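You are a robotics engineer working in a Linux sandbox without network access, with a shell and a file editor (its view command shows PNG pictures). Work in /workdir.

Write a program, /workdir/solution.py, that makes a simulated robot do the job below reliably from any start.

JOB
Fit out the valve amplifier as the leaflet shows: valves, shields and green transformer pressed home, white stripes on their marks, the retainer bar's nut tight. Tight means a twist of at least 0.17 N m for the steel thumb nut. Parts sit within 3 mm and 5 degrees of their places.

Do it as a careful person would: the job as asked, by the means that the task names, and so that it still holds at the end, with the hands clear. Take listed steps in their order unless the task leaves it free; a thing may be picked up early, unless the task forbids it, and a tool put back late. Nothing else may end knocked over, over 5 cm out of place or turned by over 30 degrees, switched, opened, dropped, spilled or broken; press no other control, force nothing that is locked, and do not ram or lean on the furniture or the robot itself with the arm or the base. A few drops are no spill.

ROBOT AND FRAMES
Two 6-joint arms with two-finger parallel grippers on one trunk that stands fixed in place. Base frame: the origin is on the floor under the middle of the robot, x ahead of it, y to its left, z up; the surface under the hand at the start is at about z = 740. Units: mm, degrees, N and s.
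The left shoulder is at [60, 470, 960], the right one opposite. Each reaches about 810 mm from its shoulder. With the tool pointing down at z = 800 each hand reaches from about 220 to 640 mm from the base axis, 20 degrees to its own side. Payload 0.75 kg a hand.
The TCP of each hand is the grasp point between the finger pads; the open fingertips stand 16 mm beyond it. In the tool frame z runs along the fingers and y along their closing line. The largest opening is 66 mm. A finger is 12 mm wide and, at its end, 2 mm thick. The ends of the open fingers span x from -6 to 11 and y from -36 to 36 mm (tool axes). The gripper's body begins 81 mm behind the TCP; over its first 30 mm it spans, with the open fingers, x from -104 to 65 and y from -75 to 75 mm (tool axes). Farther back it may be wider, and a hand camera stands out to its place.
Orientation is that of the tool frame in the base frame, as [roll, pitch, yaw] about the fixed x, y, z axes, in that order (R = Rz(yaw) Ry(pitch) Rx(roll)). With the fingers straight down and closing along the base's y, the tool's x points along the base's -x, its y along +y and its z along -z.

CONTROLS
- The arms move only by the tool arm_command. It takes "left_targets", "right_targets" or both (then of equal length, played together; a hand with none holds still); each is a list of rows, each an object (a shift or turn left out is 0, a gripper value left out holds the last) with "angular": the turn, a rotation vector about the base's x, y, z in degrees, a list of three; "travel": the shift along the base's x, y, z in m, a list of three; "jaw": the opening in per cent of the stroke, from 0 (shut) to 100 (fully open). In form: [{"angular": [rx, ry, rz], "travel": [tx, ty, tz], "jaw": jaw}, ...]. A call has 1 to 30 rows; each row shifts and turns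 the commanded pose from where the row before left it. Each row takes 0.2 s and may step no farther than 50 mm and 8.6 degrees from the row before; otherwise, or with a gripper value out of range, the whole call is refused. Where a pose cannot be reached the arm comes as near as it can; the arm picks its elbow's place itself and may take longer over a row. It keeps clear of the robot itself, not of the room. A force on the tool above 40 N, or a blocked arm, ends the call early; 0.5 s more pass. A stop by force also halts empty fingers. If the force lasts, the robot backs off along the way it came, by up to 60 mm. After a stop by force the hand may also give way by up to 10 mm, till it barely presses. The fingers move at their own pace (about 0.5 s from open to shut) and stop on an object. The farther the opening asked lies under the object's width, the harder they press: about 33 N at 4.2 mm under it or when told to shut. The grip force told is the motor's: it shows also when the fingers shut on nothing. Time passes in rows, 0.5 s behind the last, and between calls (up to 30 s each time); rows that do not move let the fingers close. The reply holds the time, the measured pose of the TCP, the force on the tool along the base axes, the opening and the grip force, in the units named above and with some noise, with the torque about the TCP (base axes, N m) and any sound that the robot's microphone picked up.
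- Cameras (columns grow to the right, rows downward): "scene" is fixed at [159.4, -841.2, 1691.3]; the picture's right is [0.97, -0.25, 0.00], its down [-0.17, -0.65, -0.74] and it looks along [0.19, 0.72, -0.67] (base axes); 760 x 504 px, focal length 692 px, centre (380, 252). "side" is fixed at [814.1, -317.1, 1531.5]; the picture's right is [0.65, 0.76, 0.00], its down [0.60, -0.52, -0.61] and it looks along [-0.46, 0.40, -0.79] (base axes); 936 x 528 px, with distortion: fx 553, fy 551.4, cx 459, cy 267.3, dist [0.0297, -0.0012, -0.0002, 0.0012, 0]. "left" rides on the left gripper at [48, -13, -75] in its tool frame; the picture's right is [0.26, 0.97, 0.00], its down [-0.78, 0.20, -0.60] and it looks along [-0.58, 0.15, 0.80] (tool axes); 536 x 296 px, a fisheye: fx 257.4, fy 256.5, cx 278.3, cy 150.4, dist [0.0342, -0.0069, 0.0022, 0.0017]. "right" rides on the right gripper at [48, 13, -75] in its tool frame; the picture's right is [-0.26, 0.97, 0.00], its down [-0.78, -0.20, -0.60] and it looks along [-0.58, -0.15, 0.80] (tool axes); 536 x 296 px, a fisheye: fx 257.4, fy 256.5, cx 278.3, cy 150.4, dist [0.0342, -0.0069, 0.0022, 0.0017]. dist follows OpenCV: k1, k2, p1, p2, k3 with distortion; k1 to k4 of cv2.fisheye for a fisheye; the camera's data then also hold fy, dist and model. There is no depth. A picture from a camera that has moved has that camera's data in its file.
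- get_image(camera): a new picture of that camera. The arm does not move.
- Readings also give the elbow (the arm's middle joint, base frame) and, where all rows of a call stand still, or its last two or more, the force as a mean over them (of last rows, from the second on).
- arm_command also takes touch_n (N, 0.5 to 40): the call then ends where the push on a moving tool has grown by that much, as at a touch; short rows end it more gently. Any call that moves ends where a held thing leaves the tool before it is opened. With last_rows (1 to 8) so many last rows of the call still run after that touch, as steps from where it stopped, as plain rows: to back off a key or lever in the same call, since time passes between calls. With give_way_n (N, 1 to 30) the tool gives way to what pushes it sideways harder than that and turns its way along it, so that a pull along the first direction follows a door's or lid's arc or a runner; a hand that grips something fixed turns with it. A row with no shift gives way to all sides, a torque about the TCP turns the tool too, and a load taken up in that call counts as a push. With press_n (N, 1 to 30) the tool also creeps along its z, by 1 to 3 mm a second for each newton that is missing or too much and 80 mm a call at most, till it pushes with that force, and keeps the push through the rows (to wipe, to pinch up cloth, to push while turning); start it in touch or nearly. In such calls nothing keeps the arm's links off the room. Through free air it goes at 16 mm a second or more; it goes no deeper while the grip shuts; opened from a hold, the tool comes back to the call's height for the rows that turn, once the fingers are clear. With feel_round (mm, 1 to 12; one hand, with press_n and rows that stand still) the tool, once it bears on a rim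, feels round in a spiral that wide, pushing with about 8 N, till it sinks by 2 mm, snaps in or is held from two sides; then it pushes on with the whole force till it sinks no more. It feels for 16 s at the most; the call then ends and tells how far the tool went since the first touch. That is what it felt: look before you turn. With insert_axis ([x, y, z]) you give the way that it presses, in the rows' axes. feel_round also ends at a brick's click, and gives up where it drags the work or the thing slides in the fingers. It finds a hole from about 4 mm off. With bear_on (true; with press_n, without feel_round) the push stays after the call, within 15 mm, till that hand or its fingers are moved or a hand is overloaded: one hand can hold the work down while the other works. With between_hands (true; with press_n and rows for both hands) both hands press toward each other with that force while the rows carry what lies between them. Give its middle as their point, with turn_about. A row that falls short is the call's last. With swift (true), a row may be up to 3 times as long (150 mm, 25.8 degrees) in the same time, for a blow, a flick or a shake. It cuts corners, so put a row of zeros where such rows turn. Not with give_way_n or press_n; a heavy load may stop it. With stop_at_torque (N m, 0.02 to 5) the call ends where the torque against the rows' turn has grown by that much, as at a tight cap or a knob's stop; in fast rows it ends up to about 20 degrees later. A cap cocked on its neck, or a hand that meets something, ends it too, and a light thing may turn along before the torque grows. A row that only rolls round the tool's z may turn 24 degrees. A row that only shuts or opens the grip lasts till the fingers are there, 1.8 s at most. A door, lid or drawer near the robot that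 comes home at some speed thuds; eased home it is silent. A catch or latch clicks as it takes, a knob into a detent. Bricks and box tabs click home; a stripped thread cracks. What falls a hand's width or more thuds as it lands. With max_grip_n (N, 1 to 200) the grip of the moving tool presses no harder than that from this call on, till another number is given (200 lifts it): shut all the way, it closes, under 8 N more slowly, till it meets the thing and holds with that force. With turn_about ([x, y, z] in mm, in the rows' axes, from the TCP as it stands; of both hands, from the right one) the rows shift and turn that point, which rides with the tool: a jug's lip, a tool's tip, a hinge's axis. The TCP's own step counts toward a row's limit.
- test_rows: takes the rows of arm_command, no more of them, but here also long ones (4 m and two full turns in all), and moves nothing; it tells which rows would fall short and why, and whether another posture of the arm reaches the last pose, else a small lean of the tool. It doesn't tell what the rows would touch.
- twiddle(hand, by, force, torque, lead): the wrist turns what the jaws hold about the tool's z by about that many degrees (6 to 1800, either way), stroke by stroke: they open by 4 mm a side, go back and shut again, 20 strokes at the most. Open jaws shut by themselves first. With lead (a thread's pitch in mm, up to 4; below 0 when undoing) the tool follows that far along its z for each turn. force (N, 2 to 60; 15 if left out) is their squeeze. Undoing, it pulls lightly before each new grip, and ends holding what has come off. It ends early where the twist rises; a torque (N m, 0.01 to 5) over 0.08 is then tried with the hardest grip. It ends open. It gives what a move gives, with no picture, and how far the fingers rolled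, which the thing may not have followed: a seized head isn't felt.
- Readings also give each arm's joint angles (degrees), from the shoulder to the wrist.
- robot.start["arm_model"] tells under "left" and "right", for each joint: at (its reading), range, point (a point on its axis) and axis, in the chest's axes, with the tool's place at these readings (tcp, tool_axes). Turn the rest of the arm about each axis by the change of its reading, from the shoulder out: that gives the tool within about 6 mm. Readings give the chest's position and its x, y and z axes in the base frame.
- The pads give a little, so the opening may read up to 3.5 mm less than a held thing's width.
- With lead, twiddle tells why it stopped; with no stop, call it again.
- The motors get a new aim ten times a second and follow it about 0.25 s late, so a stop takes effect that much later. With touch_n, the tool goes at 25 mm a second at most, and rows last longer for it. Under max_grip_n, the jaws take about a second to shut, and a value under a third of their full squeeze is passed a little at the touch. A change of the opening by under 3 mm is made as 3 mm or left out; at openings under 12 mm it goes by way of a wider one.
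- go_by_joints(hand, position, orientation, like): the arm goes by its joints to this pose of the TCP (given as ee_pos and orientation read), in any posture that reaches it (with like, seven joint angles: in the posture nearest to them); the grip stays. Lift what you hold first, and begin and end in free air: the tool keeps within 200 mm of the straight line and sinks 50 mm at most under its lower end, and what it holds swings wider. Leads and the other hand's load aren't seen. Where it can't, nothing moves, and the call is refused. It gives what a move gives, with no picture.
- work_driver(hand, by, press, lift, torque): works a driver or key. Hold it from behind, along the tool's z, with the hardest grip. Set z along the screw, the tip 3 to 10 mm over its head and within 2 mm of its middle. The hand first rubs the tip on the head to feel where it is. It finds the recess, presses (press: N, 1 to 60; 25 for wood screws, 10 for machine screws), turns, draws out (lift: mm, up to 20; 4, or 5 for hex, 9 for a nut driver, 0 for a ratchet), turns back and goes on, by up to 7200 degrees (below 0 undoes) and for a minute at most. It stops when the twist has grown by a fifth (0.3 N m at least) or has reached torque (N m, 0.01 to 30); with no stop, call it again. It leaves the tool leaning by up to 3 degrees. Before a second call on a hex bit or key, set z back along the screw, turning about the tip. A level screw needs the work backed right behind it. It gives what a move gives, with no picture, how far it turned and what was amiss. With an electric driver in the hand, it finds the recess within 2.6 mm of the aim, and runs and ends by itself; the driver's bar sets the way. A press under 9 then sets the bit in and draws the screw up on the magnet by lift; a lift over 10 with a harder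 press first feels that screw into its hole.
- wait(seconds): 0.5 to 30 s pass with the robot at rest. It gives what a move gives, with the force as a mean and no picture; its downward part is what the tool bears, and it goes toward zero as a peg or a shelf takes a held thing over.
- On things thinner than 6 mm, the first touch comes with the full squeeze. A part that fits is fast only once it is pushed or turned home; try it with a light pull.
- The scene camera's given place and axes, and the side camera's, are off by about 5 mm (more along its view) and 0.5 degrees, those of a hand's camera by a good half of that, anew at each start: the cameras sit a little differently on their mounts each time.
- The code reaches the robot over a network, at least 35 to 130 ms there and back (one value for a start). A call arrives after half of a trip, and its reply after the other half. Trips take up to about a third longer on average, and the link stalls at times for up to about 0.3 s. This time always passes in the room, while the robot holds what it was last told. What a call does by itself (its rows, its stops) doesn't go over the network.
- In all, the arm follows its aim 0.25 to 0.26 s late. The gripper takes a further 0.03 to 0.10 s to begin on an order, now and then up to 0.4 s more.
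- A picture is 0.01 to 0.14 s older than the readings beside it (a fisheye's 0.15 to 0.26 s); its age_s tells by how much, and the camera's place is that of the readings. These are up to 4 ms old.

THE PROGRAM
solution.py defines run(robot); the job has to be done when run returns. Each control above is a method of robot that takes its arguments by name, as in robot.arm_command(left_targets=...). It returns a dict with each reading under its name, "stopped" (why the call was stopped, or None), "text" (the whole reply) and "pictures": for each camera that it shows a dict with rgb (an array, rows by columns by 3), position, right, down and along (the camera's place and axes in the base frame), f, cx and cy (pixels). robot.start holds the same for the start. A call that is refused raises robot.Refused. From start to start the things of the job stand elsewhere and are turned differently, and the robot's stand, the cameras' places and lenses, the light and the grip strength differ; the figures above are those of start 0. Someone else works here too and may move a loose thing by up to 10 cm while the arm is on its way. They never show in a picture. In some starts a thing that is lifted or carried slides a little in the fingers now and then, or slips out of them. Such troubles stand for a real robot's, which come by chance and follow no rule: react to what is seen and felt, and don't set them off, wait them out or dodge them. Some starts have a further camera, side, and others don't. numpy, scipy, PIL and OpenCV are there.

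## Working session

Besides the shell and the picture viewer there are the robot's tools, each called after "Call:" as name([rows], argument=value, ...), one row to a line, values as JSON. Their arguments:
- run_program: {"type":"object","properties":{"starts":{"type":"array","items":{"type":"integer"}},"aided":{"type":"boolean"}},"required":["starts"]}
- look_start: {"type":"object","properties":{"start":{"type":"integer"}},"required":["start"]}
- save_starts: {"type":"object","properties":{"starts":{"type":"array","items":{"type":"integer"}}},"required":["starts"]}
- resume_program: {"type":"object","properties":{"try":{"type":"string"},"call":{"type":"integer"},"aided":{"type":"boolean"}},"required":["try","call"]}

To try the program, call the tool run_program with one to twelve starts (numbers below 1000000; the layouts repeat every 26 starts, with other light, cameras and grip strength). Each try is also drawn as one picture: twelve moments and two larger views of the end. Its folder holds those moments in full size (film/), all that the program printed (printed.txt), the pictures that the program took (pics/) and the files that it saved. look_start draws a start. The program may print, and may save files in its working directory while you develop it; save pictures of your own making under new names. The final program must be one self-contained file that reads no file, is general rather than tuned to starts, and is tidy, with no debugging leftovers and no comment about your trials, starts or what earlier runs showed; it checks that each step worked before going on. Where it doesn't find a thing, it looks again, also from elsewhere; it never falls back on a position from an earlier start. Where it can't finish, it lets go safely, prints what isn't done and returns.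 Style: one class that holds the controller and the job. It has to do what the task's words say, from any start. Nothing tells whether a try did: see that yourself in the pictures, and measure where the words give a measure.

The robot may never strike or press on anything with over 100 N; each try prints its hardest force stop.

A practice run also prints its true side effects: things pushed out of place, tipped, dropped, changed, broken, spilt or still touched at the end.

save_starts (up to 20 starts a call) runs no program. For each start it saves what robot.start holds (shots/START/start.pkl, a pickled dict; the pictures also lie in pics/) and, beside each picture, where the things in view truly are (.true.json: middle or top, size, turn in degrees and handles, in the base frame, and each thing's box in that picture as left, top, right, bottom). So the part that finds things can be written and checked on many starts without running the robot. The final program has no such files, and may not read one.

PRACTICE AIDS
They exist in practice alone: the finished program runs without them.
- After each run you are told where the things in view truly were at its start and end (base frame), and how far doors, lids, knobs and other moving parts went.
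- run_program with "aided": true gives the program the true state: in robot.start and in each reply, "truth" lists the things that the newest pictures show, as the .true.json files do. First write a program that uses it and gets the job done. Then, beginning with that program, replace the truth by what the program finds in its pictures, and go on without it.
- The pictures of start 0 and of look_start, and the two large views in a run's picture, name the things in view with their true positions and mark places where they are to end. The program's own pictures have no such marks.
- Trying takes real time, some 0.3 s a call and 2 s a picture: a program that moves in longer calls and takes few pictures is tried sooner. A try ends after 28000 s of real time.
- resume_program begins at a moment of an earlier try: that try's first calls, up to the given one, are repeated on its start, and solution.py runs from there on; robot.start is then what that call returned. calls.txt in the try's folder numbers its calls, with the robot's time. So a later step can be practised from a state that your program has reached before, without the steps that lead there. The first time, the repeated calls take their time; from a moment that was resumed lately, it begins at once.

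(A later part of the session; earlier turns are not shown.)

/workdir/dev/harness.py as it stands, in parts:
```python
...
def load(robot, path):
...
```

Call:
run_program(starts=[117,118,119,120,121,122,123,124,125,126,127,128])

```text
start 117: the program ran to its end; ended at 1644 s after 1050 calls; force stops 0; side effects: none; picture: runs/062_start117/film.png
truly, at the start (base frame, mm): valve amplifier middle [510.0, 13.0, 822.0], turned -86.0 degrees; retainer bar middle [363.0, -177.0, 756.0], turned -84.0 degrees; large valve middle [308.0, -193.0, 787.0], turned 169.0 degrees; large valve middle [587.0, -227.0, 798.0], turned -41.0 degrees; small valve middle [301.0, -115.0, 768.0], turned 108.0 degrees; small valve middle [640.0, -214.0, 768.0], turned -173.0 degrees; small valve middle [340.0, -88.0, 768.0], turned -109.0 degrees; green transformer middle [437.0, -224.0, 781.0], turned -66.0 degrees; valve shield middle [326.0, 175.0, 773.0], turned -114.0 degrees; valve shield middle [380.0, 14.0, 773.0], turned 105.0 degrees; valve shield middle [365.0, 108.0, 773.0], turned 118.0 degrees; steel thumb nut middle [430.0, 161.0, 747.0], turned 93.0 degrees; wooden rest middle [363.0, -177.0, 746.0], turned 6.0 degrees; valve rack middle [512.0, -196.0, 751.0], turned -91.0 degrees; short cream block middle [380.0, 213.0, 752.0], turned -90.0 degrees; orange block middle [460.0, 213.0, 765.0], turned -94.0 degrees
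truly, at the end (base frame, mm): valve amplifier middle [510.0, 13.0, 822.0], turned -86.0 degrees; retainer bar middle [553.0, -20.0, 888.0], turned -87.0 degrees; large valve middle [555.0, -58.0, 840.0], turned -86.0 degrees; large valve middle [550.0, 16.0, 840.0], turned -86.0 degrees; small valve middle [463.0, 88.0, 824.0], turned 113.0 degrees; small valve middle [470.0, -16.0, 824.0], turned -116.0 degrees; small valve middle [466.0, 36.0, 824.0], turned -67.0 degrees; green transformer middle [474.0, -70.0, 823.0], turned -85.0 degrees; valve shield middle [463.0, 88.0, 823.0], turned 172.0 degrees; valve shield middle [470.0, -16.0, 823.0], turned 176.0 degrees; valve shield middle [466.0, 36.0, 823.0], turned 12.0 degrees; steel thumb nut middle [553.0, -21.0, 899.0], turned 107.0 degrees; teal block middle [460.0, 287.0, 777.0], turned -98.0 degrees; teal block middle [460.0, 573.0, 777.0], turned -89.0 degrees; short cream block middle [380.0, 287.0, 752.0], turned -97.0 degrees; short cream block middle [380.0, 573.0, 752.0], turned -93.0 degrees
thumb nut: the fingers did not close on the thumb nut
The amplifier is fitted out.

start 118: the program ran to its end; ended at 1796 s after 1119 calls; force stops 0; side effects: none; picture: runs/062_start118/film.png
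truly, at the start (base frame, mm): valve amplifier middle [511.0, 34.0, 822.0], turned -82.0 degrees; retainer bar middle [354.0, -114.0, 756.0], turned -109.0 degrees; large valve middle [632.0, -48.0, 787.0], turned 1.0 degrees; large valve middle [679.0, -233.0, 787.0], turned -167.0 degrees; small valve middle [389.0, -169.0, 750.0], turned -113.0 degrees; small valve middle [357.0, -44.0, 768.0], turned 24.0 degrees; small valve middle [527.0, -255.0, 768.0], turned 62.0 degrees; green transformer middle [452.0, -203.0, 781.0], turned -65.0 degrees; valve shield middle [363.0, 81.0, 773.0], turned 48.0 degrees; valve shield middle [342.0, 152.0, 773.0], turned -151.0 degrees; valve shield middle [344.0, 10.0, 773.0], turned -109.0 degrees; steel thumb nut middle [319.0, -305.0, 747.0], turned 27.0 degrees; wooden rest middle [354.0, -114.0, 746.0], turned -19.0 degrees; short cream block middle [380.0, 213.0, 752.0], turned -90.0 degrees; orange block middle [460.0, 213.0, 765.0], turned -94.0 degrees; short cream block middle [380.0, 287.0, 752.0], turned -97.0 degrees
truly, at the end (base frame, mm): valve amplifier middle [512.0, 34.0, 822.0], turned -82.0 degrees; retainer bar middle [555.0, 3.0, 888.0], turned 97.0 degrees; large valve middle [551.0, 39.0, 840.0], turned -82.0 degrees; large valve middle [561.0, -34.0, 840.0], turned -82.0 degrees; small valve middle [459.0, 106.0, 824.0], turned -12.0 degrees; small valve middle [467.0, 54.0, 824.0], turned 40.0 degrees; small valve middle [473.0, 3.0, 824.0], turned 23.0 degrees; green transformer middle [481.0, -51.0, 823.0], turned -80.0 degrees; valve shield middle [473.0, 3.0, 823.0], turned -73.0 degrees; valve shield middle [460.0, 106.0, 823.0], turned -115.0 degrees; valve shield middle [467.0,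 54.0, 823.0], turned -169.0 degrees; steel thumb nut middle [556.0, 3.0, 899.0], turned -81.0 degrees; teal block middle [460.0, 287.0, 777.0], turned -98.0 degrees; short cream block middle [380.0, 287.0, 752.0], turned -97.0 degrees; tall brown block middle [540.0, 287.0, 790.0], turned -97.0 degrees; dowelled board middle [530.0, 430.0, 755.0], turned -90.0 degrees
large valve: a large valve is not where it was
The amplifier is fitted out.

start 119: the program ran to its end; ended at 1733 s after 1025 calls; force stops 0; side effects: none; picture: runs/062_start119/film.png
truly, at the start (base frame, mm): valve amplifier middle [571.0, -12.0, 822.0], turned -174.0 degrees; retainer bar middle [341.0, -229.0, 756.0], turned -97.0 degrees; large valve middle [661.0, -315.0, 787.0], turned -13.0 degrees; large valve middle [530.0, -165.0, 787.0], turned 105.0 degrees; small valve middle [382.0, -224.0, 750.0], turned 128.0 degrees; small valve middle [596.0, -355.0, 768.0], turned 103.0 degrees; small valve middle [311.0, -224.0, 768.0], turned -75.0 degrees; green transformer middle [427.0, -178.0, 770.0], turned 164.0 degrees; valve shield middle [625.0, -143.0, 773.0], turned -33.0 degrees; valve shield middle [350.0, 32.0, 773.0], turned -131.0 degrees; valve shield middle [404.0, -89.0, 773.0], turned -117.0 degrees; steel thumb nut middle [350.0, -102.0, 747.0], turned -91.0 degrees; short cream block middle [380.0, 113.0, 752.0], turned -90.0 degrees; orange block middle [460.0, 113.0, 765.0], turned -94.0 degrees; teal block middle [460.0, 187.0, 777.0], turned -98.0 degrees; short cream block middle [380.0, 187.0, 752.0], turned -97.0 degrees
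truly, at the end (base frame, mm): valve amplifier middle [571.0, -12.0, 822.0], turned -174.0 degrees; retainer bar middle [539.0, -54.0, 888.0], turned 5.0 degrees; large valve middle [501.0, -59.0, 840.0], turned -174.0 degrees; large valve middle [575.0, -52.0, 840.0], turned -174.0 degrees; small valve middle [541.0, 27.0, 824.0], turned 90.0 degrees; small valve middle [644.0, 38.0, 824.0], turned 138.0 degrees; small valve middle [593.0, 33.0, 824.0], turned 136.0 degrees; green transformer middle [487.0, 22.0, 823.0], turned -174.0 degrees; valve shield middle [541.0, 27.0, 823.0], turned -73.0 degrees; valve shield middle [593.0, 33.0, 823.0], turned -141.0 degrees; valve shield middle [644.0, 38.0, 823.0], turned -68.0 degrees; steel thumb nut middle [538.0, -55.0, 899.0], turned -92.0 degrees; mixer faceplate middle [515.0, -475.0, 751.0], turned -88.0 degrees; dowelled board middle [530.0, 330.0, 755.0], turned -90.0 degrees; valve rack middle [518.0, -281.0, 751.0], turned -90.0 degrees; wooden rest middle [339.0, -230.0, 746.0], turned -12.0 degrees
small valve: a small valve is not where it was
The amplifier is fitted out.

start 120: the program ran to its end; ended at 1795 s after 1090 calls; force stops 0; side effects: none; picture: runs/062_start120/film.png
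truly, at the start (base frame, mm): valve amplifier middle [558.0, 61.0, 822.0], turned -176.0 degrees; retainer bar middle [335.0, -151.0, 756.0], turned -91.0 degrees; large valve middle [679.0, -112.0, 787.0], turned -72.0 degrees; large valve middle [585.0, -235.0, 798.0], turned -39.0 degrees; small valve middle [382.0, -96.0, 768.0], turned -56.0 degrees; small valve middle [304.0, -79.0, 768.0], turned -123.0 degrees; small valve middle [682.0, -213.0, 768.0], turned 58.0 degrees; green transformer middle [321.0, 102.0, 770.0], turned 35.0 degrees; valve shield middle [400.0, 147.0, 773.0], turned -53.0 degrees; valve shield middle [324.0, 27.0, 773.0], turned -68.0 degrees; valve shield middle [318.0, 217.0, 773.0], turned -62.0 degrees; steel thumb nut middle [375.0, 28.0, 747.0], turned 131.0 degrees; short cream block middle [380.0, 213.0, 752.0], turned -90.0 degrees; orange block middle [460.0, 213.0, 765.0], turned -94.0 degrees; short cream block middle [380.0, 287.0, 752.0], turned -97.0 degrees; teal block middle [460.0, 287.0, 777.0], turned -98.0 degrees
truly, at the end (base frame, mm): valve amplifier middle [558.0, 61.0, 822.0], turned -176.0 degrees; retainer bar middle [525.0, 18.0, 888.0], turned 4.0 degrees; large valve middle [487.0, 16.0, 840.0], turned -177.0 degrees; large valve middle [561.0, 21.0, 840.0], turned -175.0 degrees; small valve middle [633.0, 109.0, 824.0], turned -61.0 degrees; small valve middle [529.0, 101.0, 824.0], turned -111.0 degrees; small valve middle [581.0, 105.0, 824.0], turned 92.0 degrees; green transformer middle [475.0, 97.0, 823.0], turned -174.0 degrees; valve shield middle [633.0, 109.0, 823.0], turned -81.0 degrees; valve shield middle [581.0, 105.0, 823.0], turned 37.0 degrees; valve shield middle [529.0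, 101.0, 823.0], turned -88.0 degrees; steel thumb nut middle [524.0, 19.0, 899.0], turned 163.0 degrees; teal block middle [460.0, 287.0, 777.0], turned -98.0 degrees; teal block middle [460.0, 573.0, 777.0], turned -88.0 degrees; short cream block middle [380.0, 287.0, 752.0], turned -97.0 degrees; tall brown block middle [540.0, 287.0, 790.0], turned -97.0 degrees
thumb nut: the fingers did not close on the thumb nut
The amplifier is fitted out.

start 121: the program ran to its end; ended at 1329 s after 742 calls; force stops 0; side effects: none; picture: runs/062_start121/film.png
truly, at the start (base frame, mm): valve amplifier middle [473.0, 109.0, 822.0], turned -174.0 degrees; retainer bar middle [307.0, -128.0, 756.0], turned -90.0 degrees; large valve middle [458.0, -164.0, 798.0], turned -121.0 degrees; large valve middle [441.0, -33.0, 787.0], turned 54.0 degrees; small valve middle [582.0, -27.0, 768.0], turned 15.0 degrees; small valve middle [530.0, -227.0, 752.0], turned 7.0 degrees; small valve middle [276.0, -202.0, 768.0], turned 148.0 degrees; green transformer middle [257.0, -64.0, 770.0], turned -90.0 degrees; valve shield middle [298.0, 24.0, 773.0], turned 148.0 degrees; valve shield middle [287.0, 90.0, 773.0], turned 113.0 degrees; valve shield middle [314.0, 158.0, 773.0], turned 152.0 degrees; steel thumb nut middle [305.0, -35.0, 747.0], turned -117.0 degrees; wooden rest middle [307.0, -128.0, 746.0], turned 0.0 degrees; valve rack middle [456.0, -134.0, 751.0], turned -86.0 degrees; short cream block middle [330.0, 263.0, 752.0], turned -90.0 degrees; orange block middle [410.0, 263.0, 765.0], turned -94.0 degrees
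truly, at the end (base frame, mm): valve amplifier middle [471.0, 109.0, 822.0], turned -175.0 degrees; retainer bar middle [438.0, 65.0, 888.0], turned 5.0 degrees; large valve middle [401.0, 63.0, 840.0], turned -175.0 degrees; large valve middle [474.0, 70.0, 840.0], turned -175.0 degrees; small valve middle [492.0, 154.0, 824.0], turned 42.0 degrees; small valve middle [441.0, 149.0, 824.0], turned 152.0 degrees; small valve middle [544.0, 158.0, 824.0], turned 170.0 degrees; green transformer middle [387.0, 144.0, 823.0], turned -176.0 degrees; valve shield middle [492.0, 154.0, 823.0], turned -65.0 degrees; valve shield middle [544.0, 158.0, 823.0], turned -136.0 degrees; valve shield middle [441.0, 149.0, 823.0], turned 160.0 degrees; steel thumb nut middle [437.0, 66.0, 899.0], turned -73.0 degrees; teal block middle [410.0, 337.0, 777.0], turned -98.0 degrees; tall brown block middle [490.0, 337.0, 790.0], turned -97.0 degrees; short cream block middle [330.0, 337.0, 752.0], turned -97.0 degrees; dowelled board middle [480.0, 480.0, 755.0], turned -90.0 degrees
thumb nut: the left arm was stopped: stopped in row 24 (left hand): the held thing left the tool; the commanded pose is now the measured one
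The amplifier is fitted out.

start 122: the program ran to its end; ended at 1541 s after 886 calls; force stops 0; side effects: none; picture: runs/062_start122/film.png
truly, at the start (base frame, mm): valve amplifier middle [436.0, 163.0, 822.0], turned -88.0 degrees; retainer bar middle [307.0, -28.0, 756.0], turned -83.0 degrees; large valve middle [622.0, 44.0, 787.0], turned -12.0 degrees; large valve middle [543.0, -61.0, 798.0], turned -40.0 degrees; small valve middle [300.0, 294.0, 768.0], turned -100.0 degrees; small valve middle [338.0, 37.0, 750.0], turned 60.0 degrees; small valve middle [608.0, -51.0, 768.0], turned 105.0 degrees; green transformer middle [257.0, 25.0, 770.0], turned 86.0 degrees; valve shield middle [559.0, 59.0, 773.0], turned 106.0 degrees; valve shield middle [562.0, 206.0, 773.0], turned 44.0 degrees; valve shield middle [472.0, 313.0, 773.0], turned -85.0 degrees; steel thumb nut middle [289.0, 154.0, 747.0], turned 12.0 degrees; wooden rest middle [307.0, -28.0, 746.0], turned 1.0 degrees; valve rack middle [468.0, -31.0, 751.0], turned -90.0 degrees; mixer faceplate middle [465.0, -225.0, 751.0], turned -88.0 degrees; short cream block middle [330.0, 363.0, 752.0], turned -90.0 degrees
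truly, at the end (base frame, mm): valve amplifier middle [435.0, 163.0, 822.0], turned -89.0 degrees; retainer bar middle [476.0, 126.0, 888.0], turned -89.0 degrees; large valve middle [477.0, 90.0, 840.0], turned -88.0 degrees; large valve middle [475.0, 164.0, 840.0], turned -87.0 degrees; small valve middle [394.0, 136.0, 824.0], turned -69.0 degrees; small valve middle [392.0, 188.0, 824.0], turned -132.0 degrees; small valve middle [391.0, 240.0, 824.0], turned -142.0 degrees; green transformer middle [395.0, 82.0, 823.0], turned -87.0 degrees; valve shield middle [391.0, 240.0, 823.0], turned -122.0 degrees; valve shield middle [394.0, 136.0, 823.0], turned -31.0 degrees; valve shield middle [393.0, 188.0, 823.0], turned -107.0 degrees; steel thumb nut middle [476.0, 127.0, 899.0], turned -17.0 degrees; teal block middle [410.0, 437.0, 777.0], turned -98.0 degrees; tall brown block middle [490.0, 437.0, 790.0], turned -97.0 degrees; orange block middle [410.0, 363.0, 765.0], turned -94.0 degrees; short cream block middle [330.0, 437.0, 752.0], turned -97.0 degrees
large valve: the stripe of the large valve has to be looked at again
large valve: the stripe of the large valve has to be looked at again
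The amplifier is fitted out.

start 123: the program ran to its end; ended at 1313 s after 806 calls; force stops 0; side effects: none; picture: runs/062_start123/film.png
truly, at the start (base frame, mm): valve amplifier middle [440.0, -34.0, 822.0], turned -90.0 degrees; retainer bar middle [291.0, -217.0, 756.0], turned -75.0 degrees; large valve middle [460.0, -248.0, 798.0], turned -125.0 degrees; large valve middle [565.0, -123.0, 787.0], turned 136.0 degrees; small valve middle [319.0, -15.0, 768.0], turned -151.0 degrees; small valve middle [421.0, -309.0, 768.0], turned 96.0 degrees; small valve middle [329.0, -108.0, 768.0], turned 166.0 degrees; green transformer middle [615.0, -231.0, 770.0], turned 151.0 degrees; valve shield middle [584.0, 0.0, 773.0], turned 125.0 degrees; valve shield middle [302.0, 45.0, 773.0], turned 136.0 degrees; valve shield middle [296.0, 102.0, 773.0], turned 89.0 degrees; steel thumb nut middle [275.0, -90.0, 747.0], turned 52.0 degrees; valve rack middle [460.0, -218.0, 751.0], turned -90.0 degrees; wooden rest middle [291.0, -217.0, 746.0], turned 15.0 degrees; short cream block middle [330.0, 163.0, 752.0], turned -90.0 degrees; orange block middle [410.0, 163.0, 765.0], turned -94.0 degrees
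truly, at the end (base frame, mm): valve amplifier middle [440.0, -35.0, 822.0], turned -90.0 degrees; retainer bar middle [479.0, -72.0, 888.0], turned -90.0 degrees; large valve middle [479.0, -109.0, 840.0], turned -91.0 degrees; large valve middle [480.0, -35.0, 840.0], turned -91.0 degrees; small valve middle [398.0, 44.0, 824.0], turned 152.0 degrees; small valve middle [398.0, -60.0, 824.0], turned 7.0 degrees; small valve middle [398.0, -8.0, 824.0], turned 142.0 degrees; green transformer middle [397.0, -114.0, 823.0], turned -91.0 degrees; valve shield middle [398.0, -60.0, 823.0], turned -139.0 degrees; valve shield middle [398.0, -8.0, 823.0], turned -16.0 degrees; valve shield middle [398.0, 44.0, 823.0], turned 124.0 degrees; steel thumb nut middle [480.0, -72.0, 899.0], turned -6.0 degrees; teal block middle [410.0, 523.0, 777.0], turned -89.0 degrees; short cream block middle [330.0, 523.0, 752.0], turned -93.0 degrees; mixer faceplate middle [465.0, -425.0, 751.0], turned -88.0 degrees; dowelled board middle [480.0, 380.0, 755.0], turned -90.0 degrees
large valve: the stripe of the large valve has to be looked at again
The amplifier is fitted out.

start 124: the program ran to its end; ended at 1330 s after 821 calls; force stops 0; side effects: none; picture: runs/062_start124/film.png
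truly, at the start (base frame, mm): valve amplifier middle [450.0, 81.0, 822.0], turned -94.0 degrees; retainer bar middle [301.0, -131.0, 756.0], turned -70.0 degrees; large valve middle [595.0, -19.0, 787.0], turned 80.0 degrees; large valve middle [541.0, -162.0, 798.0], turned -42.0 degrees; small valve middle [609.0, -123.0, 768.0], turned 8.0 degrees; small valve middle [309.0, 203.0, 768.0], turned -16.0 degrees; small valve middle [614.0, -188.0, 768.0], turned -179.0 degrees; green transformer middle [391.0, -157.0, 781.0], turned -67.0 degrees; valve shield middle [581.0, 160.0, 773.0], turned 138.0 degrees; valve shield middle [302.0, 106.0, 773.0], turned -89.0 degrees; valve shield middle [269.0, 155.0, 773.0], turned -100.0 degrees; steel thumb nut middle [320.0, 15.0, 747.0], turned -46.0 degrees; wooden rest middle [301.0, -131.0, 746.0], turned 20.0 degrees; valve rack middle [467.0, -129.0, 751.0], turned -92.0 degrees; short cream block middle [330.0, 263.0, 752.0], turned -90.0 degrees; orange block middle [410.0, 263.0, 765.0], turned -94.0 degrees
truly, at the end (base frame, mm): valve amplifier middle [450.0, 82.0, 822.0], turned -94.0 degrees; retainer bar middle [488.0, 42.0, 888.0], turned -94.0 degrees; large valve middle [485.0, 5.0, 840.0], turned -93.0 degrees; large valve middle [490.0, 79.0, 840.0], turned -93.0 degrees; small valve middle [410.0, 110.0, 824.0], turned 72.0 degrees; small valve middle [414.0, 162.0, 824.0], turned 69.0 degrees; small valve middle [407.0, 58.0, 824.0], turned 103.0 degrees; green transformer middle [403.0, 5.0, 823.0], turned -92.0 degrees; valve shield middle [407.0, 58.0, 823.0], turned 159.0 degrees; valve shield middle [414.0, 162.0, 823.0], turned -89.0 degrees; valve shield middle [410.0, 110.0,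 823.0], turned -53.0 degrees; steel thumb nut middle [488.0, 42.0, 899.0], turned -83.0 degrees; teal block middle [410.0, 337.0, 777.0], turned -98.0 degrees; tall brown block middle [490.0, 337.0, 790.0], turned -97.0 degrees; dowelled board middle [480.0, 480.0, 755.0], turned -90.0 degrees; orange block middle [410.0, 263.0, 765.0], turned -94.0 degrees
large valve: the stripe of the large valve has to be looked at again
The amplifier is fitted out.

start 125: the program ran to its end; ended at 1443 s after 907 calls; force stops 0; side effects: none; picture: runs/062_start125/film.png
truly, at the start (base frame, mm): valve amplifier middle [440.0, 66.0, 822.0], turned -90.0 degrees; retainer bar middle [302.0, -141.0, 756.0], turned -96.0 degrees; large valve middle [580.0, -20.0, 787.0], turned -89.0 degrees; large valve middle [630.0, -134.0, 787.0], turned 176.0 degrees; small valve middle [553.0, 46.0, 768.0], turned 109.0 degrees; small valve middle [252.0, -8.0, 768.0], turned 44.0 degrees; small valve middle [337.0, -113.0, 768.0], turned 98.0 degrees; green transformer middle [395.0, -164.0, 781.0], turned -68.0 degrees; valve shield middle [289.0, 190.0, 773.0], turned 68.0 degrees; valve shield middle [308.0, 77.0, 773.0], turned 39.0 degrees; valve shield middle [313.0, 139.0, 773.0], turned -4.0 degrees; steel thumb nut middle [313.0, -27.0, 747.0], turned -165.0 degrees; wooden rest middle [302.0, -141.0, 746.0], turned -6.0 degrees; short cream block middle [330.0, 263.0, 752.0], turned -90.0 degrees; orange block middle [410.0, 263.0, 765.0], turned -94.0 degrees; valve rack middle [471.0, -137.0, 751.0], turned -93.0 degrees
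truly, at the end (base frame, mm): valve amplifier middle [441.0, 66.0, 822.0], turned -90.0 degrees; retainer bar middle [482.0, 30.0, 888.0], turned -90.0 degrees; large valve middle [481.0, 67.0, 840.0], turned -89.0 degrees; large valve middle [481.0, -7.0, 840.0], turned -91.0 degrees; small valve middle [398.0, 144.0, 824.0], turned -156.0 degrees; small valve middle [398.0, 92.0, 824.0], turned 103.0 degrees; small valve middle [399.0, 40.0, 824.0], turned 158.0 degrees; green transformer middle [399.0, -14.0, 823.0], turned -89.0 degrees; valve shield middle [398.0, 144.0, 823.0], turned 101.0 degrees; valve shield middle [398.0, 92.0, 823.0], turned -57.0 degrees; valve shield middle [399.0, 40.0, 823.0], turned -10.0 degrees; steel thumb nut middle [481.0, 30.0, 899.0], turned 169.0 degrees; teal block middle [410.0, 337.0, 777.0], turned -98.0 degrees; tall brown block middle [490.0, 337.0, 790.0], turned -97.0 degrees; open mixer middle [475.0, -540.0, 770.0], turned -90.0 degrees; dowelled board middle [480.0, 480.0, 755.0], turned -90.0 degrees
large valve: a large valve is not where it was
large valve: the stripe of the large valve has to be looked at again
The amplifier is fitted out.

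start 126: the program ran to its end; ended at 1229 s after 762 calls; force stops 1, the hardest at 40 N; side effects: none; picture: runs/062_start126/film.png
truly, at the start (base frame, mm): valve amplifier middle [440.0, 166.0, 822.0], turned -90.0 degrees; retainer bar middle [312.0, -36.0, 756.0], turned -88.0 degrees; large valve middle [465.0, -93.0, 798.0], turned -124.0 degrees; large valve middle [628.0, -64.0, 787.0], turned 20.0 degrees; small valve middle [271.0, -12.0, 768.0], turned 25.0 degrees; small valve middle [547.0, 155.0, 768.0], turned -38.0 degrees; small valve middle [570.0, 113.0, 768.0], turned -148.0 degrees; green transformer middle [616.0, 12.0, 770.0], turned -109.0 degrees; valve shield middle [302.0, 305.0, 773.0], turned 119.0 degrees; valve shield middle [291.0, 134.0, 773.0], turned -177.0 degrees; valve shield middle [330.0, 78.0, 773.0], turned -93.0 degrees; steel thumb nut middle [274.0, 214.0, 747.0], turned -35.0 degrees; orange block middle [410.0, 363.0, 765.0], turned -94.0 degrees; short cream block middle [330.0, 363.0, 752.0], turned -90.0 degrees; orange block middle [490.0, 363.0, 765.0], turned -88.0 degrees; teal block middle [410.0, 437.0, 777.0], turned -98.0 degrees
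truly, at the end (base frame, mm): valve amplifier middle [440.0, 166.0, 822.0], turned -90.0 degrees; retainer bar middle [481.0, 128.0, 888.0], turned -90.0 degrees; large valve middle [480.0, 166.0, 840.0], turned -90.0 degrees; large valve middle [480.0, 92.0, 840.0], turned -90.0 degrees; small valve middle [398.0, 192.0, 824.0], turned -73.0 degrees; small valve middle [398.0, 140.0, 824.0], turned -9.0 degrees; small valve middle [398.0, 244.0, 824.0], turned -47.0 degrees; green transformer middle [398.0, 86.0, 823.0], turned -91.0 degrees; valve shield middle [398.0, 192.0, 823.0], turned 12.0 degrees; valve shield middle [398.0, 244.0, 823.0], turned 128.0 degrees; valve shield middle [398.0, 140.0, 823.0], turned -140.0 degrees; steel thumb nut middle [480.0, 129.0, 899.0], turned 20.0 degrees; teal block middle [410.0, 437.0, 777.0], turned -98.0 degrees; tall brown block middle [490.0, 437.0, 790.0], turned -97.0 degrees; orange block middle [410.0, 363.0, 765.0], turned -94.0 degrees; short cream block middle [330.0, 437.0, 752.0], turned -97.0 degrees
large valve: the stripe of the large valve has to be looked at again
The amplifier is fitted out.

start 127: the program ran to its end; ended at 1483 s after 947 calls; force stops 0; side effects: none; picture: runs/062_start127/film.png
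truly, at the start (base frame, mm): valve amplifier middle [440.0, 66.0, 822.0], turned -90.0 degrees; retainer bar middle [299.0, -141.0, 756.0], turned -82.0 degrees; large valve middle [550.0, 15.0, 787.0], turned 163.0 degrees; large valve middle [609.0, -113.0, 787.0], turned -11.0 degrees; small valve middle [607.0, -40.0, 768.0], turned 76.0 degrees; small valve middle [330.0, 62.0, 768.0], turned -79.0 degrees; small valve middle [602.0, -195.0, 768.0], turned 12.0 degrees; green transformer middle [386.0, -179.0, 781.0], turned -59.0 degrees; valve shield middle [298.0, 10.0, 773.0], turned 13.0 degrees; valve shield middle [312.0, 114.0, 773.0], turned 95.0 degrees; valve shield middle [290.0, 198.0, 773.0], turned 144.0 degrees; steel thumb nut middle [256.0, 68.0, 747.0], turned 164.0 degrees; short cream block middle [330.0, 263.0, 752.0], turned -90.0 degrees; orange block middle [410.0, 263.0, 765.0], turned -94.0 degrees; orange block middle [490.0, 263.0, 765.0], turned -88.0 degrees; teal block middle [410.0, 337.0, 777.0], turned -98.0 degrees
truly, at the end (base frame, mm): valve amplifier middle [440.0, 66.0, 822.0], turned -90.0 degrees; retainer bar middle [480.0, 30.0, 888.0], turned -89.0 degrees; large valve middle [481.0, -8.0, 840.0], turned -90.0 degrees; large valve middle [480.0, 66.0, 840.0], turned -90.0 degrees; small valve middle [398.0, 92.0, 824.0], turned 18.0 degrees; small valve middle [399.0, 40.0, 824.0], turned -100.0 degrees; small valve middle [398.0, 144.0, 824.0], turned -20.0 degrees; green transformer middle [399.0, -14.0, 823.0], turned -88.0 degrees; valve shield middle [398.0, 92.0, 823.0], turned -32.0 degrees; valve shield middle [399.0, 40.0, 823.0], turned 53.0 degrees; valve shield middle [398.0, 144.0, 823.0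], turned 154.0 degrees; steel thumb nut middle [481.0, 29.0, 899.0], turned -137.0 degrees; teal block middle [410.0, 337.0, 777.0], turned -98.0 degrees; tall brown block middle [490.0, 337.0, 790.0], turned -97.0 degrees; short cream block middle [330.0, 337.0, 752.0], turned -97.0 degrees; open mixer middle [475.0, -540.0, 770.0], turned -90.0 degrees
The amplifier is fitted out.

start 128: the program ran to its end; ended at 1946 s after 1191 calls; force stops 0; side effects: none; picture: runs/062_start128/film.png
truly, at the start (base frame, mm): valve amplifier middle [553.0, 23.0, 822.0], turned -97.0 degrees; retainer bar middle [360.0, -166.0, 756.0], turned -85.0 degrees; large valve middle [675.0, -140.0, 787.0], turned 60.0 degrees; large valve middle [675.0, -244.0, 787.0], turned -16.0 degrees; small valve middle [311.0, 88.0, 768.0], turned -76.0 degrees; small valve middle [592.0, -253.0, 768.0], turned -164.0 degrees; small valve middle [365.0, -253.0, 768.0], turned -137.0 degrees; green transformer middle [443.0, -211.0, 781.0], turned -65.0 degrees; valve shield middle [380.0, 159.0, 773.0], turned 103.0 degrees; valve shield middle [409.0, 92.0, 773.0], turned 87.0 degrees; valve shield middle [426.0, 27.0, 773.0], turned -3.0 degrees; steel thumb nut middle [381.0, -5.0, 747.0], turned -158.0 degrees; short cream block middle [380.0, 213.0, 752.0], turned -90.0 degrees; orange block middle [460.0, 213.0, 765.0], turned -94.0 degrees; short cream block middle [380.0, 287.0, 752.0], turned -97.0 degrees; teal block middle [460.0, 287.0, 777.0], turned -98.0 degrees
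truly, at the end (base frame, mm): valve amplifier middle [553.0, 23.0, 822.0], turned -97.0 degrees; retainer bar middle [588.0, -19.0, 888.0], turned 83.0 degrees; large valve middle [592.0, 18.0, 840.0], turned -98.0 degrees; large valve middle [583.0, -56.0, 840.0], turned -97.0 degrees; small valve middle [521.0, 105.0, 824.0], turned -21.0 degrees; small valve middle [508.0, 2.0, 824.0], turned 155.0 degrees; small valve middle [514.0, 54.0, 824.0], turned -156.0 degrees; green transformer middle [501.0, -51.0, 823.0], turned -96.0 degrees; valve shield middle [521.0, 105.0, 823.0], turned -30.0 degrees; valve shield middle [514.0, 54.0, 823.0], turned -63.0 degrees; valve shield middle [508.0, 2.0, 823.0], turned 35.0 degrees; steel thumb nut middle [588.0, -19.0, 899.0], turned -174.0 degrees; teal block middle [460.0, 573.0, 777.0], turned -88.0 degrees; teal block middle [460.0, 287.0, 777.0], turned -98.0 degrees; short cream block middle [380.0, 573.0, 752.0], turned -93.0 degrees; short cream block middle [380.0, 287.0, 752.0], turned -97.0 degrees
retainer bar: the right arm was stopped: out of reach
retainer bar: the right arm was stopped: out of reach
retainer bar: the right arm was stopped: stopped in row 4 (right hand): the held thing left the tool; the commanded pose is now the measured one
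retainer bar: the retainer bar slipped out of the fingers
The amplifier is fitted out.
```

```bash
cd /workdir; ls runs | tail -50 | tr '\n' ' '; echo; tail -25 runs/054_start98/printed.txt | cut -c1-260; ls shots/6 shots/6/pics; python3 -c "
import json,glob
for f in sorted(glob.glob('shots/6/pics/*scene*.true.json')):
    for t in json.load(open(f)): print(t)
" | cut -c1-230
```

```text
053_start59 053_start60 053_start61 053_start63 053_start64 053_start66 053_start69 053_start71 054_start100 054_start101 054_start102 054_start103 054_start80 054_start88 054_start91 054_start93 054_start94 054_start96 054_start98 054_start99 055_start93 056_start93 057_start29 058_start29 059_start29 060_start29 061_start104 061_start105 061_start106 061_start107 061_start108 061_start109 061_start111 061_start112 061_start113 061_start114 061_start115 061_start116 062_start117 062_start118 062_start119 062_start120 062_start121 062_start122 062_start123 062_start124 062_start125 062_start126 062_start127 062_start128 
  #878 regrip(8) 108 gap 24.6
  #879 swivel(1) -108.0 turn 168.0 off [-0.2,-1.,-0.2] Tz 0.17
  #888 regrip(9) 108 gap 23.0
  #889 swivel(1) -108.0 turn 60.4 off [-0.4,0.2,-0.] Tz 0.09
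  #898 regrip(9) 108 gap 24.4
  #899 swivel(1) -108.0 turn -47.6 off [0.2,0.4,-0.] Tz 0.18
  #907 settle(1) MISS [-0.4,0.4,1.8]
  #908 regrip(9) 108 gap 23.7
  #909 swivel(1) -108.0 turn -155.3 off [0.,0.3,-0.2] Tz 0.20
  #919 regrip(10) 104 gap 24.2
  #920 swivel(1) -104.0 turn 100.9 off [0.2,1.9,0.1] Tz 0.17
  #930 regrip(10) 108 gap 24.6
  #931 swivel(1) -108.0 turn -6.9 off [-0.2,-0.7,-0.2] Tz 0.17
  #940 regrip(9) 108 gap 22.8
  #941 swivel(1) -108.0 turn -114.5 off [-0.,0.1,-0.1] Tz 0.18
  #953 regrip(12) 104 gap 24.4
  #954 swivel(1) -104.0 turn 141.1 off [0.1,-0.2,-0.1] Tz 0.09
  #966 regrip(12) 108 gap 24.2
  swivel raised: the left arm was stopped: stopped in row 17 (left hand): the torque grew by the amount asked; the commanded pose is now the measured one
  #967 stroke(1) STOP stopped in row 17 (left hand): the torque grew by the amount asked; the commanded pose is now the measured one turned -88 -108.0 turn 52.9 off [0.1,-0.6,-0.] Tz -0.13
  swivel raised: the left arm was stopped: stopped in row 3 (left hand): the torque grew by the amount asked; the commanded pose is now the measured one
  #968 stroke(1) STOP stopped in row 3 (left hand): the torque grew by the amount asked; the commanded pose is now the measured one turned -4 -20.0 turn 48.5 off [0.2,-1.2,-0.1] Tz -0.16
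  #971 advance(244) state vaam:822/-94 reba:888/-93 lava:840/-94 lava:840/-93 smva:824 smva:824 smva:824 grtr:823/-92 vash:823 vash:823 vash:823 stnu:899
dump m18 call 971 t 1591.5
END {('large', (74.0, 41.0)): 2, ('shield', (-26.0, -41.0)): 1} left [] real 2425 cpu 105
shots/6:
pics
start.pkl

shots/6/pics:
000_left.json
000_left.png
000_left.true.json
000_right.json
000_right.png
000_right.true.json
000_scene.json
000_scene.png
000_scene.true.json
000_side.json
000_side.png
000_side.true.json
time_s
things
```

Call:
look_start(start=6)

```text
t: 0.0
left_ee_pos: [343.7, 238.8, 1043.4]
left_orientation: [179.5, -0.5, 180.0]
left_force: [-0.2, 0.4, -0.1]
left_torque: [0.05, 0.05, -0.01]
left_gripper_width: 66.0
left_gripper_force: 0.0
left_joint angles: [39.2, 1.8, 0.0, 91.0, 0.0, 87.9, 39.1]
left_elbow: [113.1, 426.1, 1258.0]
right_ee_pos: [352.1, -32.1, 978.1]
right_orientation: [-179.3, -0.5, -179.9]
right_force: [0.3, 1.3, 1.6]
right_torque: [-0.08, 0.02, 0.03]
right_gripper_width: 66.0
right_gripper_force: 0.1
right_joint angles: [56.3, 37.4, 0.0, 49.7, 0.0, 93.7, 56.1]
right_elbow: [186.9, -279.3, 1161.8]
chest position: [-0.2, -0.2, 960.0]
chest axes: [[1.0, 0.0004, 0.0], [-0.0004, 1.0, 0.0], [0.0, 0.0, 1.0]]
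pictures: runs/063_start6/pics/000_scene.png, runs/063_start6/pics/000_right.png, runs/063_start6/pics/000_left.png, runs/063_start6/pics/000_side.png
```

View /workdir/runs/063_start6/pics/000_side.png

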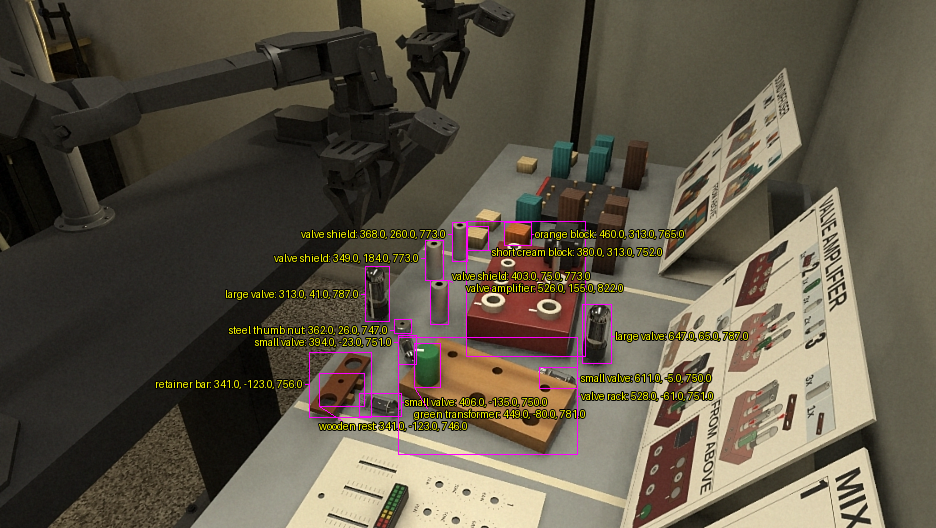

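```bash
cd /workdir; python3 -c "
import json,glob
seen=set()
for f in sorted(glob.glob('shots/6/pics/*.true.json')):
    for t in json.load(open(f))['things']:
        s=str({k:v for k,v in t.items() if k not in('box',)})
        if s not in seen and any(w in s for w in ('valve','transf','nut','bar','rest')): seen.add(s); print(s)
" | cut -c1-230; cat src/60_grasp.py
```

```text
{'name': 'valve amplifier', 'centre': [526.0, 155.0, 822.0], 'size': [224.0, 150.0, 165.0], 'yaw': -85.0, 'tilt': 0, 'foot_top_z': [740.0, 905.0]}
{'name': 'retainer bar', 'centre': [341.0, -123.0, 756.0], 'size': [112.0, 34.0, 8.0], 'yaw': -88.0, 'tilt': 0, 'foot_top_z': [752.0, 760.0]}
{'name': 'large valve', 'centre': [647.0, 65.0, 787.0], 'size': [33.0, 33.0, 95.0], 'yaw': 175.0, 'tilt': 0, 'foot_top_z': [740.0, 835.0]}
{'name': 'large valve', 'centre': [313.0, 41.0, 787.0], 'size': [33.0, 33.0, 95.0], 'yaw': -3.0, 'tilt': 0, 'foot_top_z': [740.0, 835.0]}
{'name': 'small valve', 'centre': [611.0, -5.0, 750.0], 'size': [21.0, 21.0, 56.0], 'yaw': 80.0, 'tilt': 90, 'foot_top_z': [736.0, 765.0]}
{'name': 'small valve', 'centre': [406.0, -135.0, 750.0], 'size': [21.0, 21.0, 56.0], 'yaw': 92.0, 'tilt': 90, 'foot_top_z': [736.0, 765.0]}
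{'name': 'small valve', 'centre': [394.0, -23.0, 751.0], 'size': [21.0, 21.0, 56.0], 'yaw': 39.0, 'tilt': 90, 'foot_top_z': [736.0, 765.0]}
{'name': 'green transformer', 'centre': [449.0, -80.0, 781.0], 'size': [33.0, 33.0, 61.0], 'yaw': -73.0, 'tilt': 0, 'foot_top_z': [751.0, 812.0]}
{'name': 'valve shield', 'centre': [368.0, 260.0, 773.0], 'size': [28.0, 28.0, 66.0], 'yaw': 15.0, 'tilt': 0, 'foot_top_z': [740.0, 806.0]}
{'name': 'valve shield', 'centre': [349.0, 184.0, 773.0], 'size': [28.0, 28.0, 66.0], 'yaw': 149.0, 'tilt': 0, 'foot_top_z': [740.0, 806.0]}
{'name': 'valve shield', 'centre': [403.0, 75.0, 773.0], 'size': [28.0, 28.0, 66.0], 'yaw': 41.0, 'tilt': 0, 'foot_top_z': [740.0, 806.0]}
{'name': 'steel thumb nut', 'centre': [362.0, 26.0, 747.0], 'size': [24.0, 24.0, 14.0], 'yaw': 74.0, 'tilt': 0, 'foot_top_z': [740.0, 754.0]}
{'name': 'wooden rest', 'centre': [341.0, -123.0, 746.0], 'size': [48.0, 39.0, 12.0], 'yaw': 2.0, 'tilt': 0, 'foot_top_z': [740.0, 752.0]}
{'name': 'valve rack', 'centre': [528.0, -61.0, 751.0], 'size': [110.0, 210.0, 22.0], 'yaw': -98.0, 'tilt': 0, 'foot_top_z': [740.0, 762.0]}

    # ---------------------------------------------------------------- choosing grips

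    @staticmethod
    def solid_of(kind, foot, frame):
        shape = SHAPES[kind]
        middle = foot + frame[:, 2] * shape.height / 2
        if kind == "bar":
            return np.array([*middle[:2], bearing(frame[:, 0]), BAR_HALF, shape.radius, 0.0, middle[2] + 4 + BAR_HALF * abs(frame[2, 0])])
        slant = np.hypot(*frame[:2, 2])
        top = middle[2] + abs(frame[2, 2]) * shape.height / 2 + slant * shape.radius
        return np.array([*middle[:2], bearing(frame[:, 2]), slant * max(shape.height - 1.4 * shape.radius, 0.0) / 2, 0.0, shape.radius, top])

    @staticmethod
    def cloud_of(kind):
        """Points on a part's surface in its own frame."""
        shape = SHAPES[kind]
        if kind == "bar":
            return np.array([(x, y, 0.0) for x in np.linspace(-BAR_HALF, BAR_HALF, 9) for y in (-shape.radius, 0.0, shape.radius)])
        return np.vstack([shape.radius * compass(np.arange(0.0, 360.0, 45.0)) + z * UP for z in np.linspace(0.0, shape.height, 5)])

    def rate(self, arm, kind, foot, frame, places, axes, solids, across=0.0):
        """How well tool poses suit for holding a part where it stands: mm of free room, less some drawbacks."""
        joints, stretch = self.inverse(arm, places, axes)
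        stretch = np.maximum(stretch, self.inverse(arm, places + 60.0 * UP, axes)[1] - 4.0)
        usable = (stretch < 599.0) & (joints[..., 4] > 9.0) & (axes[..., 2, 2] < -0.2) & (np.abs(axes[..., 2, 1]) < 0.7)
        joints = joints - arm.error[:6]
        usable &= np.all((joints > JOINT_LOW) & (joints < JOINT_HIGH), axis=-1)
        merit, gap = np.full(usable.shape, -99.0), 2.0 * (SHAPES[kind].radius + abs(across)) + OPENING
        if usable.any():
            room = self.clearance(arm, places[usable], axes[usable], gap, solids)
            body, fingers = (places[usable][:, None] + cloud @ np.swapaxes(axes[usable], -1, -2) for cloud in (self.body, self.finger_cloud(gap)))
            room = np.minimum(room, self.distance(body, [self.solid_of(kind, foot, frame)]).min(-1) - 3.0)
            room = np.minimum(room, 3.0 * self.distance(fingers, self.amp_solids()[1:3]).min(-1) - 8.0)
            merit[usable] = np.minimum(room, 9.0 + 0.1 * room)
        merit -= 0.1 * np.maximum(stretch - 570.0, 0.0) + 0.3 * np.maximum(joints[..., 1] - 62.0, 0.0) + 0.1 * np.maximum(28.0 - joints[..., 4], 0.0)
        return merit - 0.01 * np.maximum(np.abs(joints[..., 5]) - 90.0, 0.0) - 6.0 * np.abs(axes[..., 2, 1])

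    def grip_tables(self, kind, foot, frame, solids, depth=None, across=0.0):
        """For each arm the tool poses round a part, by grip, lean and turn, and how well each one suits."""
        shape = SHAPES[kind]
        turned = frame @ spin(2, np.arange(0.0, 360.0, 180.0 if kind == "bar" else TURN_STEP))
        spots = np.array([(along, 0.0, height) for along, height in shape.grips])
        axes = np.broadcast_to(turned @ attitude(0.0, LEANS)[:, None], (len(spots), len(LEANS), len(turned), 3, 3))
        places = foot + np.einsum("tij,gj->gti", turned, spots)[:, None] - axes @ (PAD[0], across, depth or shape.depth)
        unseen = np.maximum((spots[:, 2:] - 5.0) * np.sin(np.radians(LEANS)) - 34.0, 0.0)
        drawback = (np.interp(LEANS, (-90.0, -60.0, -5.0, 15.0, 40.0, 75.0), (3.0, 4.0, 0.4, 0.0, 0.5, 2.6)) + 0.12 * unseen + 0.5 * np.arange(len(spots))[:, None])[..., None]
        return [Record(arm=arm, places=places, axes=axes, merit=self.rate(arm, kind, foot, frame, places, axes, solids, across) - drawback)
                for arm in self.arms.values()]

    @staticmethod
    def lies(part):
        return part.frame[2, 2] < 0.7

    def depth_for(self, part):
        """How far along the fingers a part is taken: a thin one that lies needs the very tips."""
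        return 10.5 if part.kind == "small" and self.lies(part) else SHAPES[part.kind].depth

    def tables_of(self, part, solids=None):
        """The grips on a part where it is; those that were tried in vain count less. In a tight spot, one finger may sweep the nut to the middle."""
        solids = self.solids(part) if solids is None else solids
        tables = self.grip_tables(part.kind, part.foot, part.frame, solids, self.depth_for(part))
        tight = part.kind == "nut" and not part.seat and max(table.merit.max() for table in tables) < 0.0
        for across, turn in product((-OFF_CENTRE, OFF_CENTRE), TURN_STEP * np.arange(3) / 3) if tight else ():
            for table, other in zip(tables, self.grip_tables(part.kind, part.foot, part.frame @ spin(2, turn), solids, None, across)):
                better = other.merit > table.merit + 1.0
                table.axes = np.where(better[..., None, None], other.axes, table.axes)
                table.places, table.merit = np.where(better[..., None], other.places, table.places), np.where(better, other.merit, table.merit)
        for table in tables:
            for arm, axes in part.tried:
                table.merit -= 2.0 * (arm is table.arm) * (np.sum(table.axes * axes, axis=(-1, -2)) > 2.8)
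        return tables

    @staticmethod
    def with_leeway(merit, turn=90.0):
        """The merit of poses from which the hand also has to go this far round the part."""
        near, far = (ndimage.minimum_filter1d(np.maximum(merit, floor), size, mode="wrap") for floor, size in ((-6.0, 5), (0.0, 11)))
        return merit - np.clip(np.abs(turn) / 25.0, 0.3, 1.0) * np.maximum(merit - 0.75 * near - 0.25 * far - 1.0, 0.0)

    def best_move(self, part, sources, targets, doubt=None):
        """The best grip with which one hand can both take a part and put it; one that is then turned has a `doubt` about its stripe."""
        moves, turns = [], np.arange(0.0, 360.0, TURN_STEP)
        turns = np.abs(wrap(turns[:, None] - turns)) * (part.kind in STRIPES)
        for source, target in zip(sources, targets):
            taking, putting = source.merit[..., None], target.merit[..., None, :]
            putting = putting if doubt is None else self.with_leeway(putting, turns + doubt)
            merit = 0.9 * np.minimum(taking, putting) + 0.1 * np.maximum(taking, putting) - (0.0 if doubt is None else 0.012 * turns)
            index = np.unravel_index(merit.argmax(), merit.shape)
            moves.append(Record(part=part, merit=merit[index], putting=target.merit[index[:2] + index[3:]], arm=source.arm,
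                                place=source.places[index[:3]], axes=source.axes[index[:3]], aside=None))
        return max(moves, key=lambda move: move.merit)

    def grip_in_place(self, part):
        tables = self.tables_of(part)
        for table in tables if part.kind in TURNED else ():
            table.merit = self.with_leeway(table.merit, part.doubt + 10.0)
        return self.best_move(part, tables, tables)

    def free_spots(self, part, count, shunned=()):
        """Some places on the bench, apart from each other, that are clear and easy to reach."""
        cells = self.grid(np.arange(self.near, 560.0, 10.0), self.middle + np.arange(-190.0, 191.0, 10.0), TABLE).reshape(-1, 3)
        size, ample = SHAPES[part.kind].radius, 80.0 if part.kind == "bar" else 45.0
        room = np.minimum(self.distance(cells + 5.0 * UP, [*self.solids(), *shunned]), self.beside(cells + 12.0 * UP)) - size
        far = np.max([np.linalg.norm((cells - arm.shoulder)[:, :2], axis=1) for arm in self.arms.values()], axis=0)
        score, spots = np.where(room > 14.0, np.minimum(room, ample) - 0.12 * np.maximum(far - 560.0, 0.0), -np.inf), []
        while len(spots) < count and np.isfinite(score.max()):
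            spots.append(cells[score.argmax()])
            score[np.linalg.norm(cells - spots[-1], axis=1) < 70.0] = -np.inf
        return spots

    def resting_poses(self, part, spot, lying=False):
        """The ways in which a part has room to stand or lie on a spot of the bench; a stripe had best point as it will at home."""
        shape, solids = SHAPES[part.kind], self.solids(part)
        if lying:
            poses = [(spot + shape.radius * UP - shape.height / 2 * frame[:, 2], frame) for frame in spin(2, np.arange(0.0, 360.0, 45.0)) @ spin(1, 90.0)]
        else:
            poses = [(spot, frame) for frame in self.home_pose(part.kind, POST)[1] @ spin(2, np.arange(0.0, 180.0 if part.kind == "bar" else 1.0, 30.0))]
        return [(foot, frame) for foot, frame in poses if self.room(foot + self.cloud_of(part.kind) @ frame.T + 3.0 * UP, solids).min() > 7.0]

    def move_aside(self, part, sources, targets=None, more=(), shunned=()):
        """The best move of a part to a free spot from which it can go on; one that cannot be stood up yet is laid down better."""
        solids, depth, best = np.vstack([self.solids(part), *more]), self.depth_for(part), Record(part=part, merit=-99.0, aside=None)
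        spots, upright = self.free_spots(part, 6, shunned), []
        for lying in (False, True):
            if lying and (best.merit > 2.0 or not self.lies(part)):
                break
            across = np.where(np.abs(np.abs(LEANS) - 90.0) < 12.0, 0.5, -99.0)[:, None]
            goals = [Record(merit=np.maximum(np.max([table.merit for table in tables], axis=0), across)) for tables in zip(*upright)] if lying else targets
            for pose in (pose for spot in spots for pose in self.resting_poses(part, spot, lying)):
                arrivals = self.grip_tables(part.kind, *pose, solids, depth)
                tables = self.grip_tables(part.kind, *pose, solids) if self.lies(part) and not lying else arrivals
                move = self.best_move(part, sources, arrivals)
                onward = self.best_move(part, tables, goals or tables, TURNED.get(part.kind) if targets and not lying else None).merit
                move.merit, move.aside = 0.9 * min(move.merit, onward) + 0.1 * max(move.merit, onward) - lying, pose
                best = max(best, move, key=lambda move: move.merit)
                upright += [] if lying else [arrivals]
        return best

    def home_pose(self, kind, spot, amp=None):
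        """Foot and axes of a part at home, its stripe along the first axis."""
        amp = amp or self.amp
        return self.on_amp(*spot, SHAPES[kind].home, amp), amp[1] @ spin(2, -90.0 * (kind in STRIPES))

    def home_solid(self, kind, spot):
        return self.solid_of(kind, *self.home_pose(kind, spot))

    def in_order(self, steps, before=()):
        """Sorts steps so that each leaves the hands room for the later ones."""
        def ease(step):
            solids = np.vstack([self.amp_solids(), *(self.home_solid(*other) for other in [*before, *steps] if other != step)])
            merits = [table.merit for table in self.grip_tables(step[0], *self.home_pose(*step), solids)]
            return max((self.with_leeway(merit) if step[0] in TURNED else merit).max() for merit in merits)

        steps, order = list(steps), []
        while steps:
            order.insert(0, max(steps, key=ease))
            steps.remove(order[0])
        return order

    def loose(self, kind=None):
        return [part for part in self.parts if part.seat is None and kind in (None, part.kind)]

    def move_toward(self, part, spot, sources):
        """The best move of a part to its place, or to a spot on the way where it gets a better grip."""
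        pose, solids = self.home_pose(part.kind, spot), self.solids(part)
        move = self.best_move(part, sources, self.grip_tables(part.kind, *pose, solids, self.depth_for(part)), part.doubt if part.kind in TURNED else None)
        if move.merit < 5.0 and part.moves < 4:
            aside = self.move_aside(part, sources, self.grip_tables(part.kind, *pose, solids))
            move = aside if aside.merit > move.merit + (1.5 if move.putting > 2.0 else 0.5) else move
        return move

    def make_room(self, move, plan, seen=()):
        """A move, or first that of a loose part that is in its way; `plan` gives the move from a part's grips."""
        part = move.part
        others = [other for other in self.loose() if not any(other is known for known in (part, *seen))]
        blockers = [other for other in others if np.hypot(*(other.foot - part.foot)[:2]) < 15.0 and other.foot[2] > part.foot[2] + 5.0]
        shunned, least = [], -99.0
        if not blockers and move.merit < 2.0:
            free = plan(self.tables_of(part, self.solids(part, *others)))
            if free.merit > move.merit + 1.5:
                hand = free.place + np.vstack([self.finger_cloud(2.0 * SHAPES[part.kind].radius + OPENING), self.body]) @ free.axes.T
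                blockers, least = [other for other in self.by_distance(hand, others, 14.0) if other.moves < 3], max(move.merit, -6.0)
                shunned = [(*(free.place - 70.0 * free.axes[:, 2])[:2], 0.0, 0.0, 0.0, 75.0, DECK)]
        for other in blockers:
            def away(sources, other=other):
                return self.move_aside(other, sources, shunned=shunned)

            first = away(self.tables_of(other))
            first = first if seen else self.make_room(first, away, [part])
            if first.merit > least:
                return first
        return move

    def rescue(self, part, filled):
        """The move aside of a part that would be hard to get at once a place is filled, if that helps."""
        fixed = self.solids(*self.loose())
        later = max(table.merit.max() for table in self.tables_of(part, np.vstack([fixed, filled])))
        if later > 4.0 or later > max(table.merit.max() for table in self.tables_of(part, fixed)) - 0.3:
            return None

        def away(sources):
            return self.move_aside(part, sources, more=[filled])

        move = self.make_room(away(self.tables_of(part)), away)
        return move if move.merit > max(later - 2.0, -6.0) else None

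    def next_move(self, kind, spot):
        """What to carry next toward filling a place: the part itself, or something that has to be set aside first."""
        for part in self.parts:
            if part.kind == kind and part.seat == spot:
                shield = self.cover_of(part)
                return self.move_aside(shield, self.tables_of(shield)) if shield else self.grip_in_place(part)
        if not self.loose(kind):
            raise Trouble("it is not to be seen")
        options = [self.move_toward(part, spot, self.tables_of(part)) for part in self.loose(kind)]
        best = max(options, key=lambda move: min(move.merit, 6.0) + 0.01 * move.part.foot[0] - 1.5 * bool(move.aside) - 0.7 * move.part.misses)
        move = self.make_room(best, lambda sources: self.move_toward(best.part, spot, sources))
        others = [part for part in self.loose() if part is not move.part and part.moves < 2 and not move.aside]
        return next(filter(None, (self.rescue(part, self.home_solid(kind, spot)) for part in others)), move)
```

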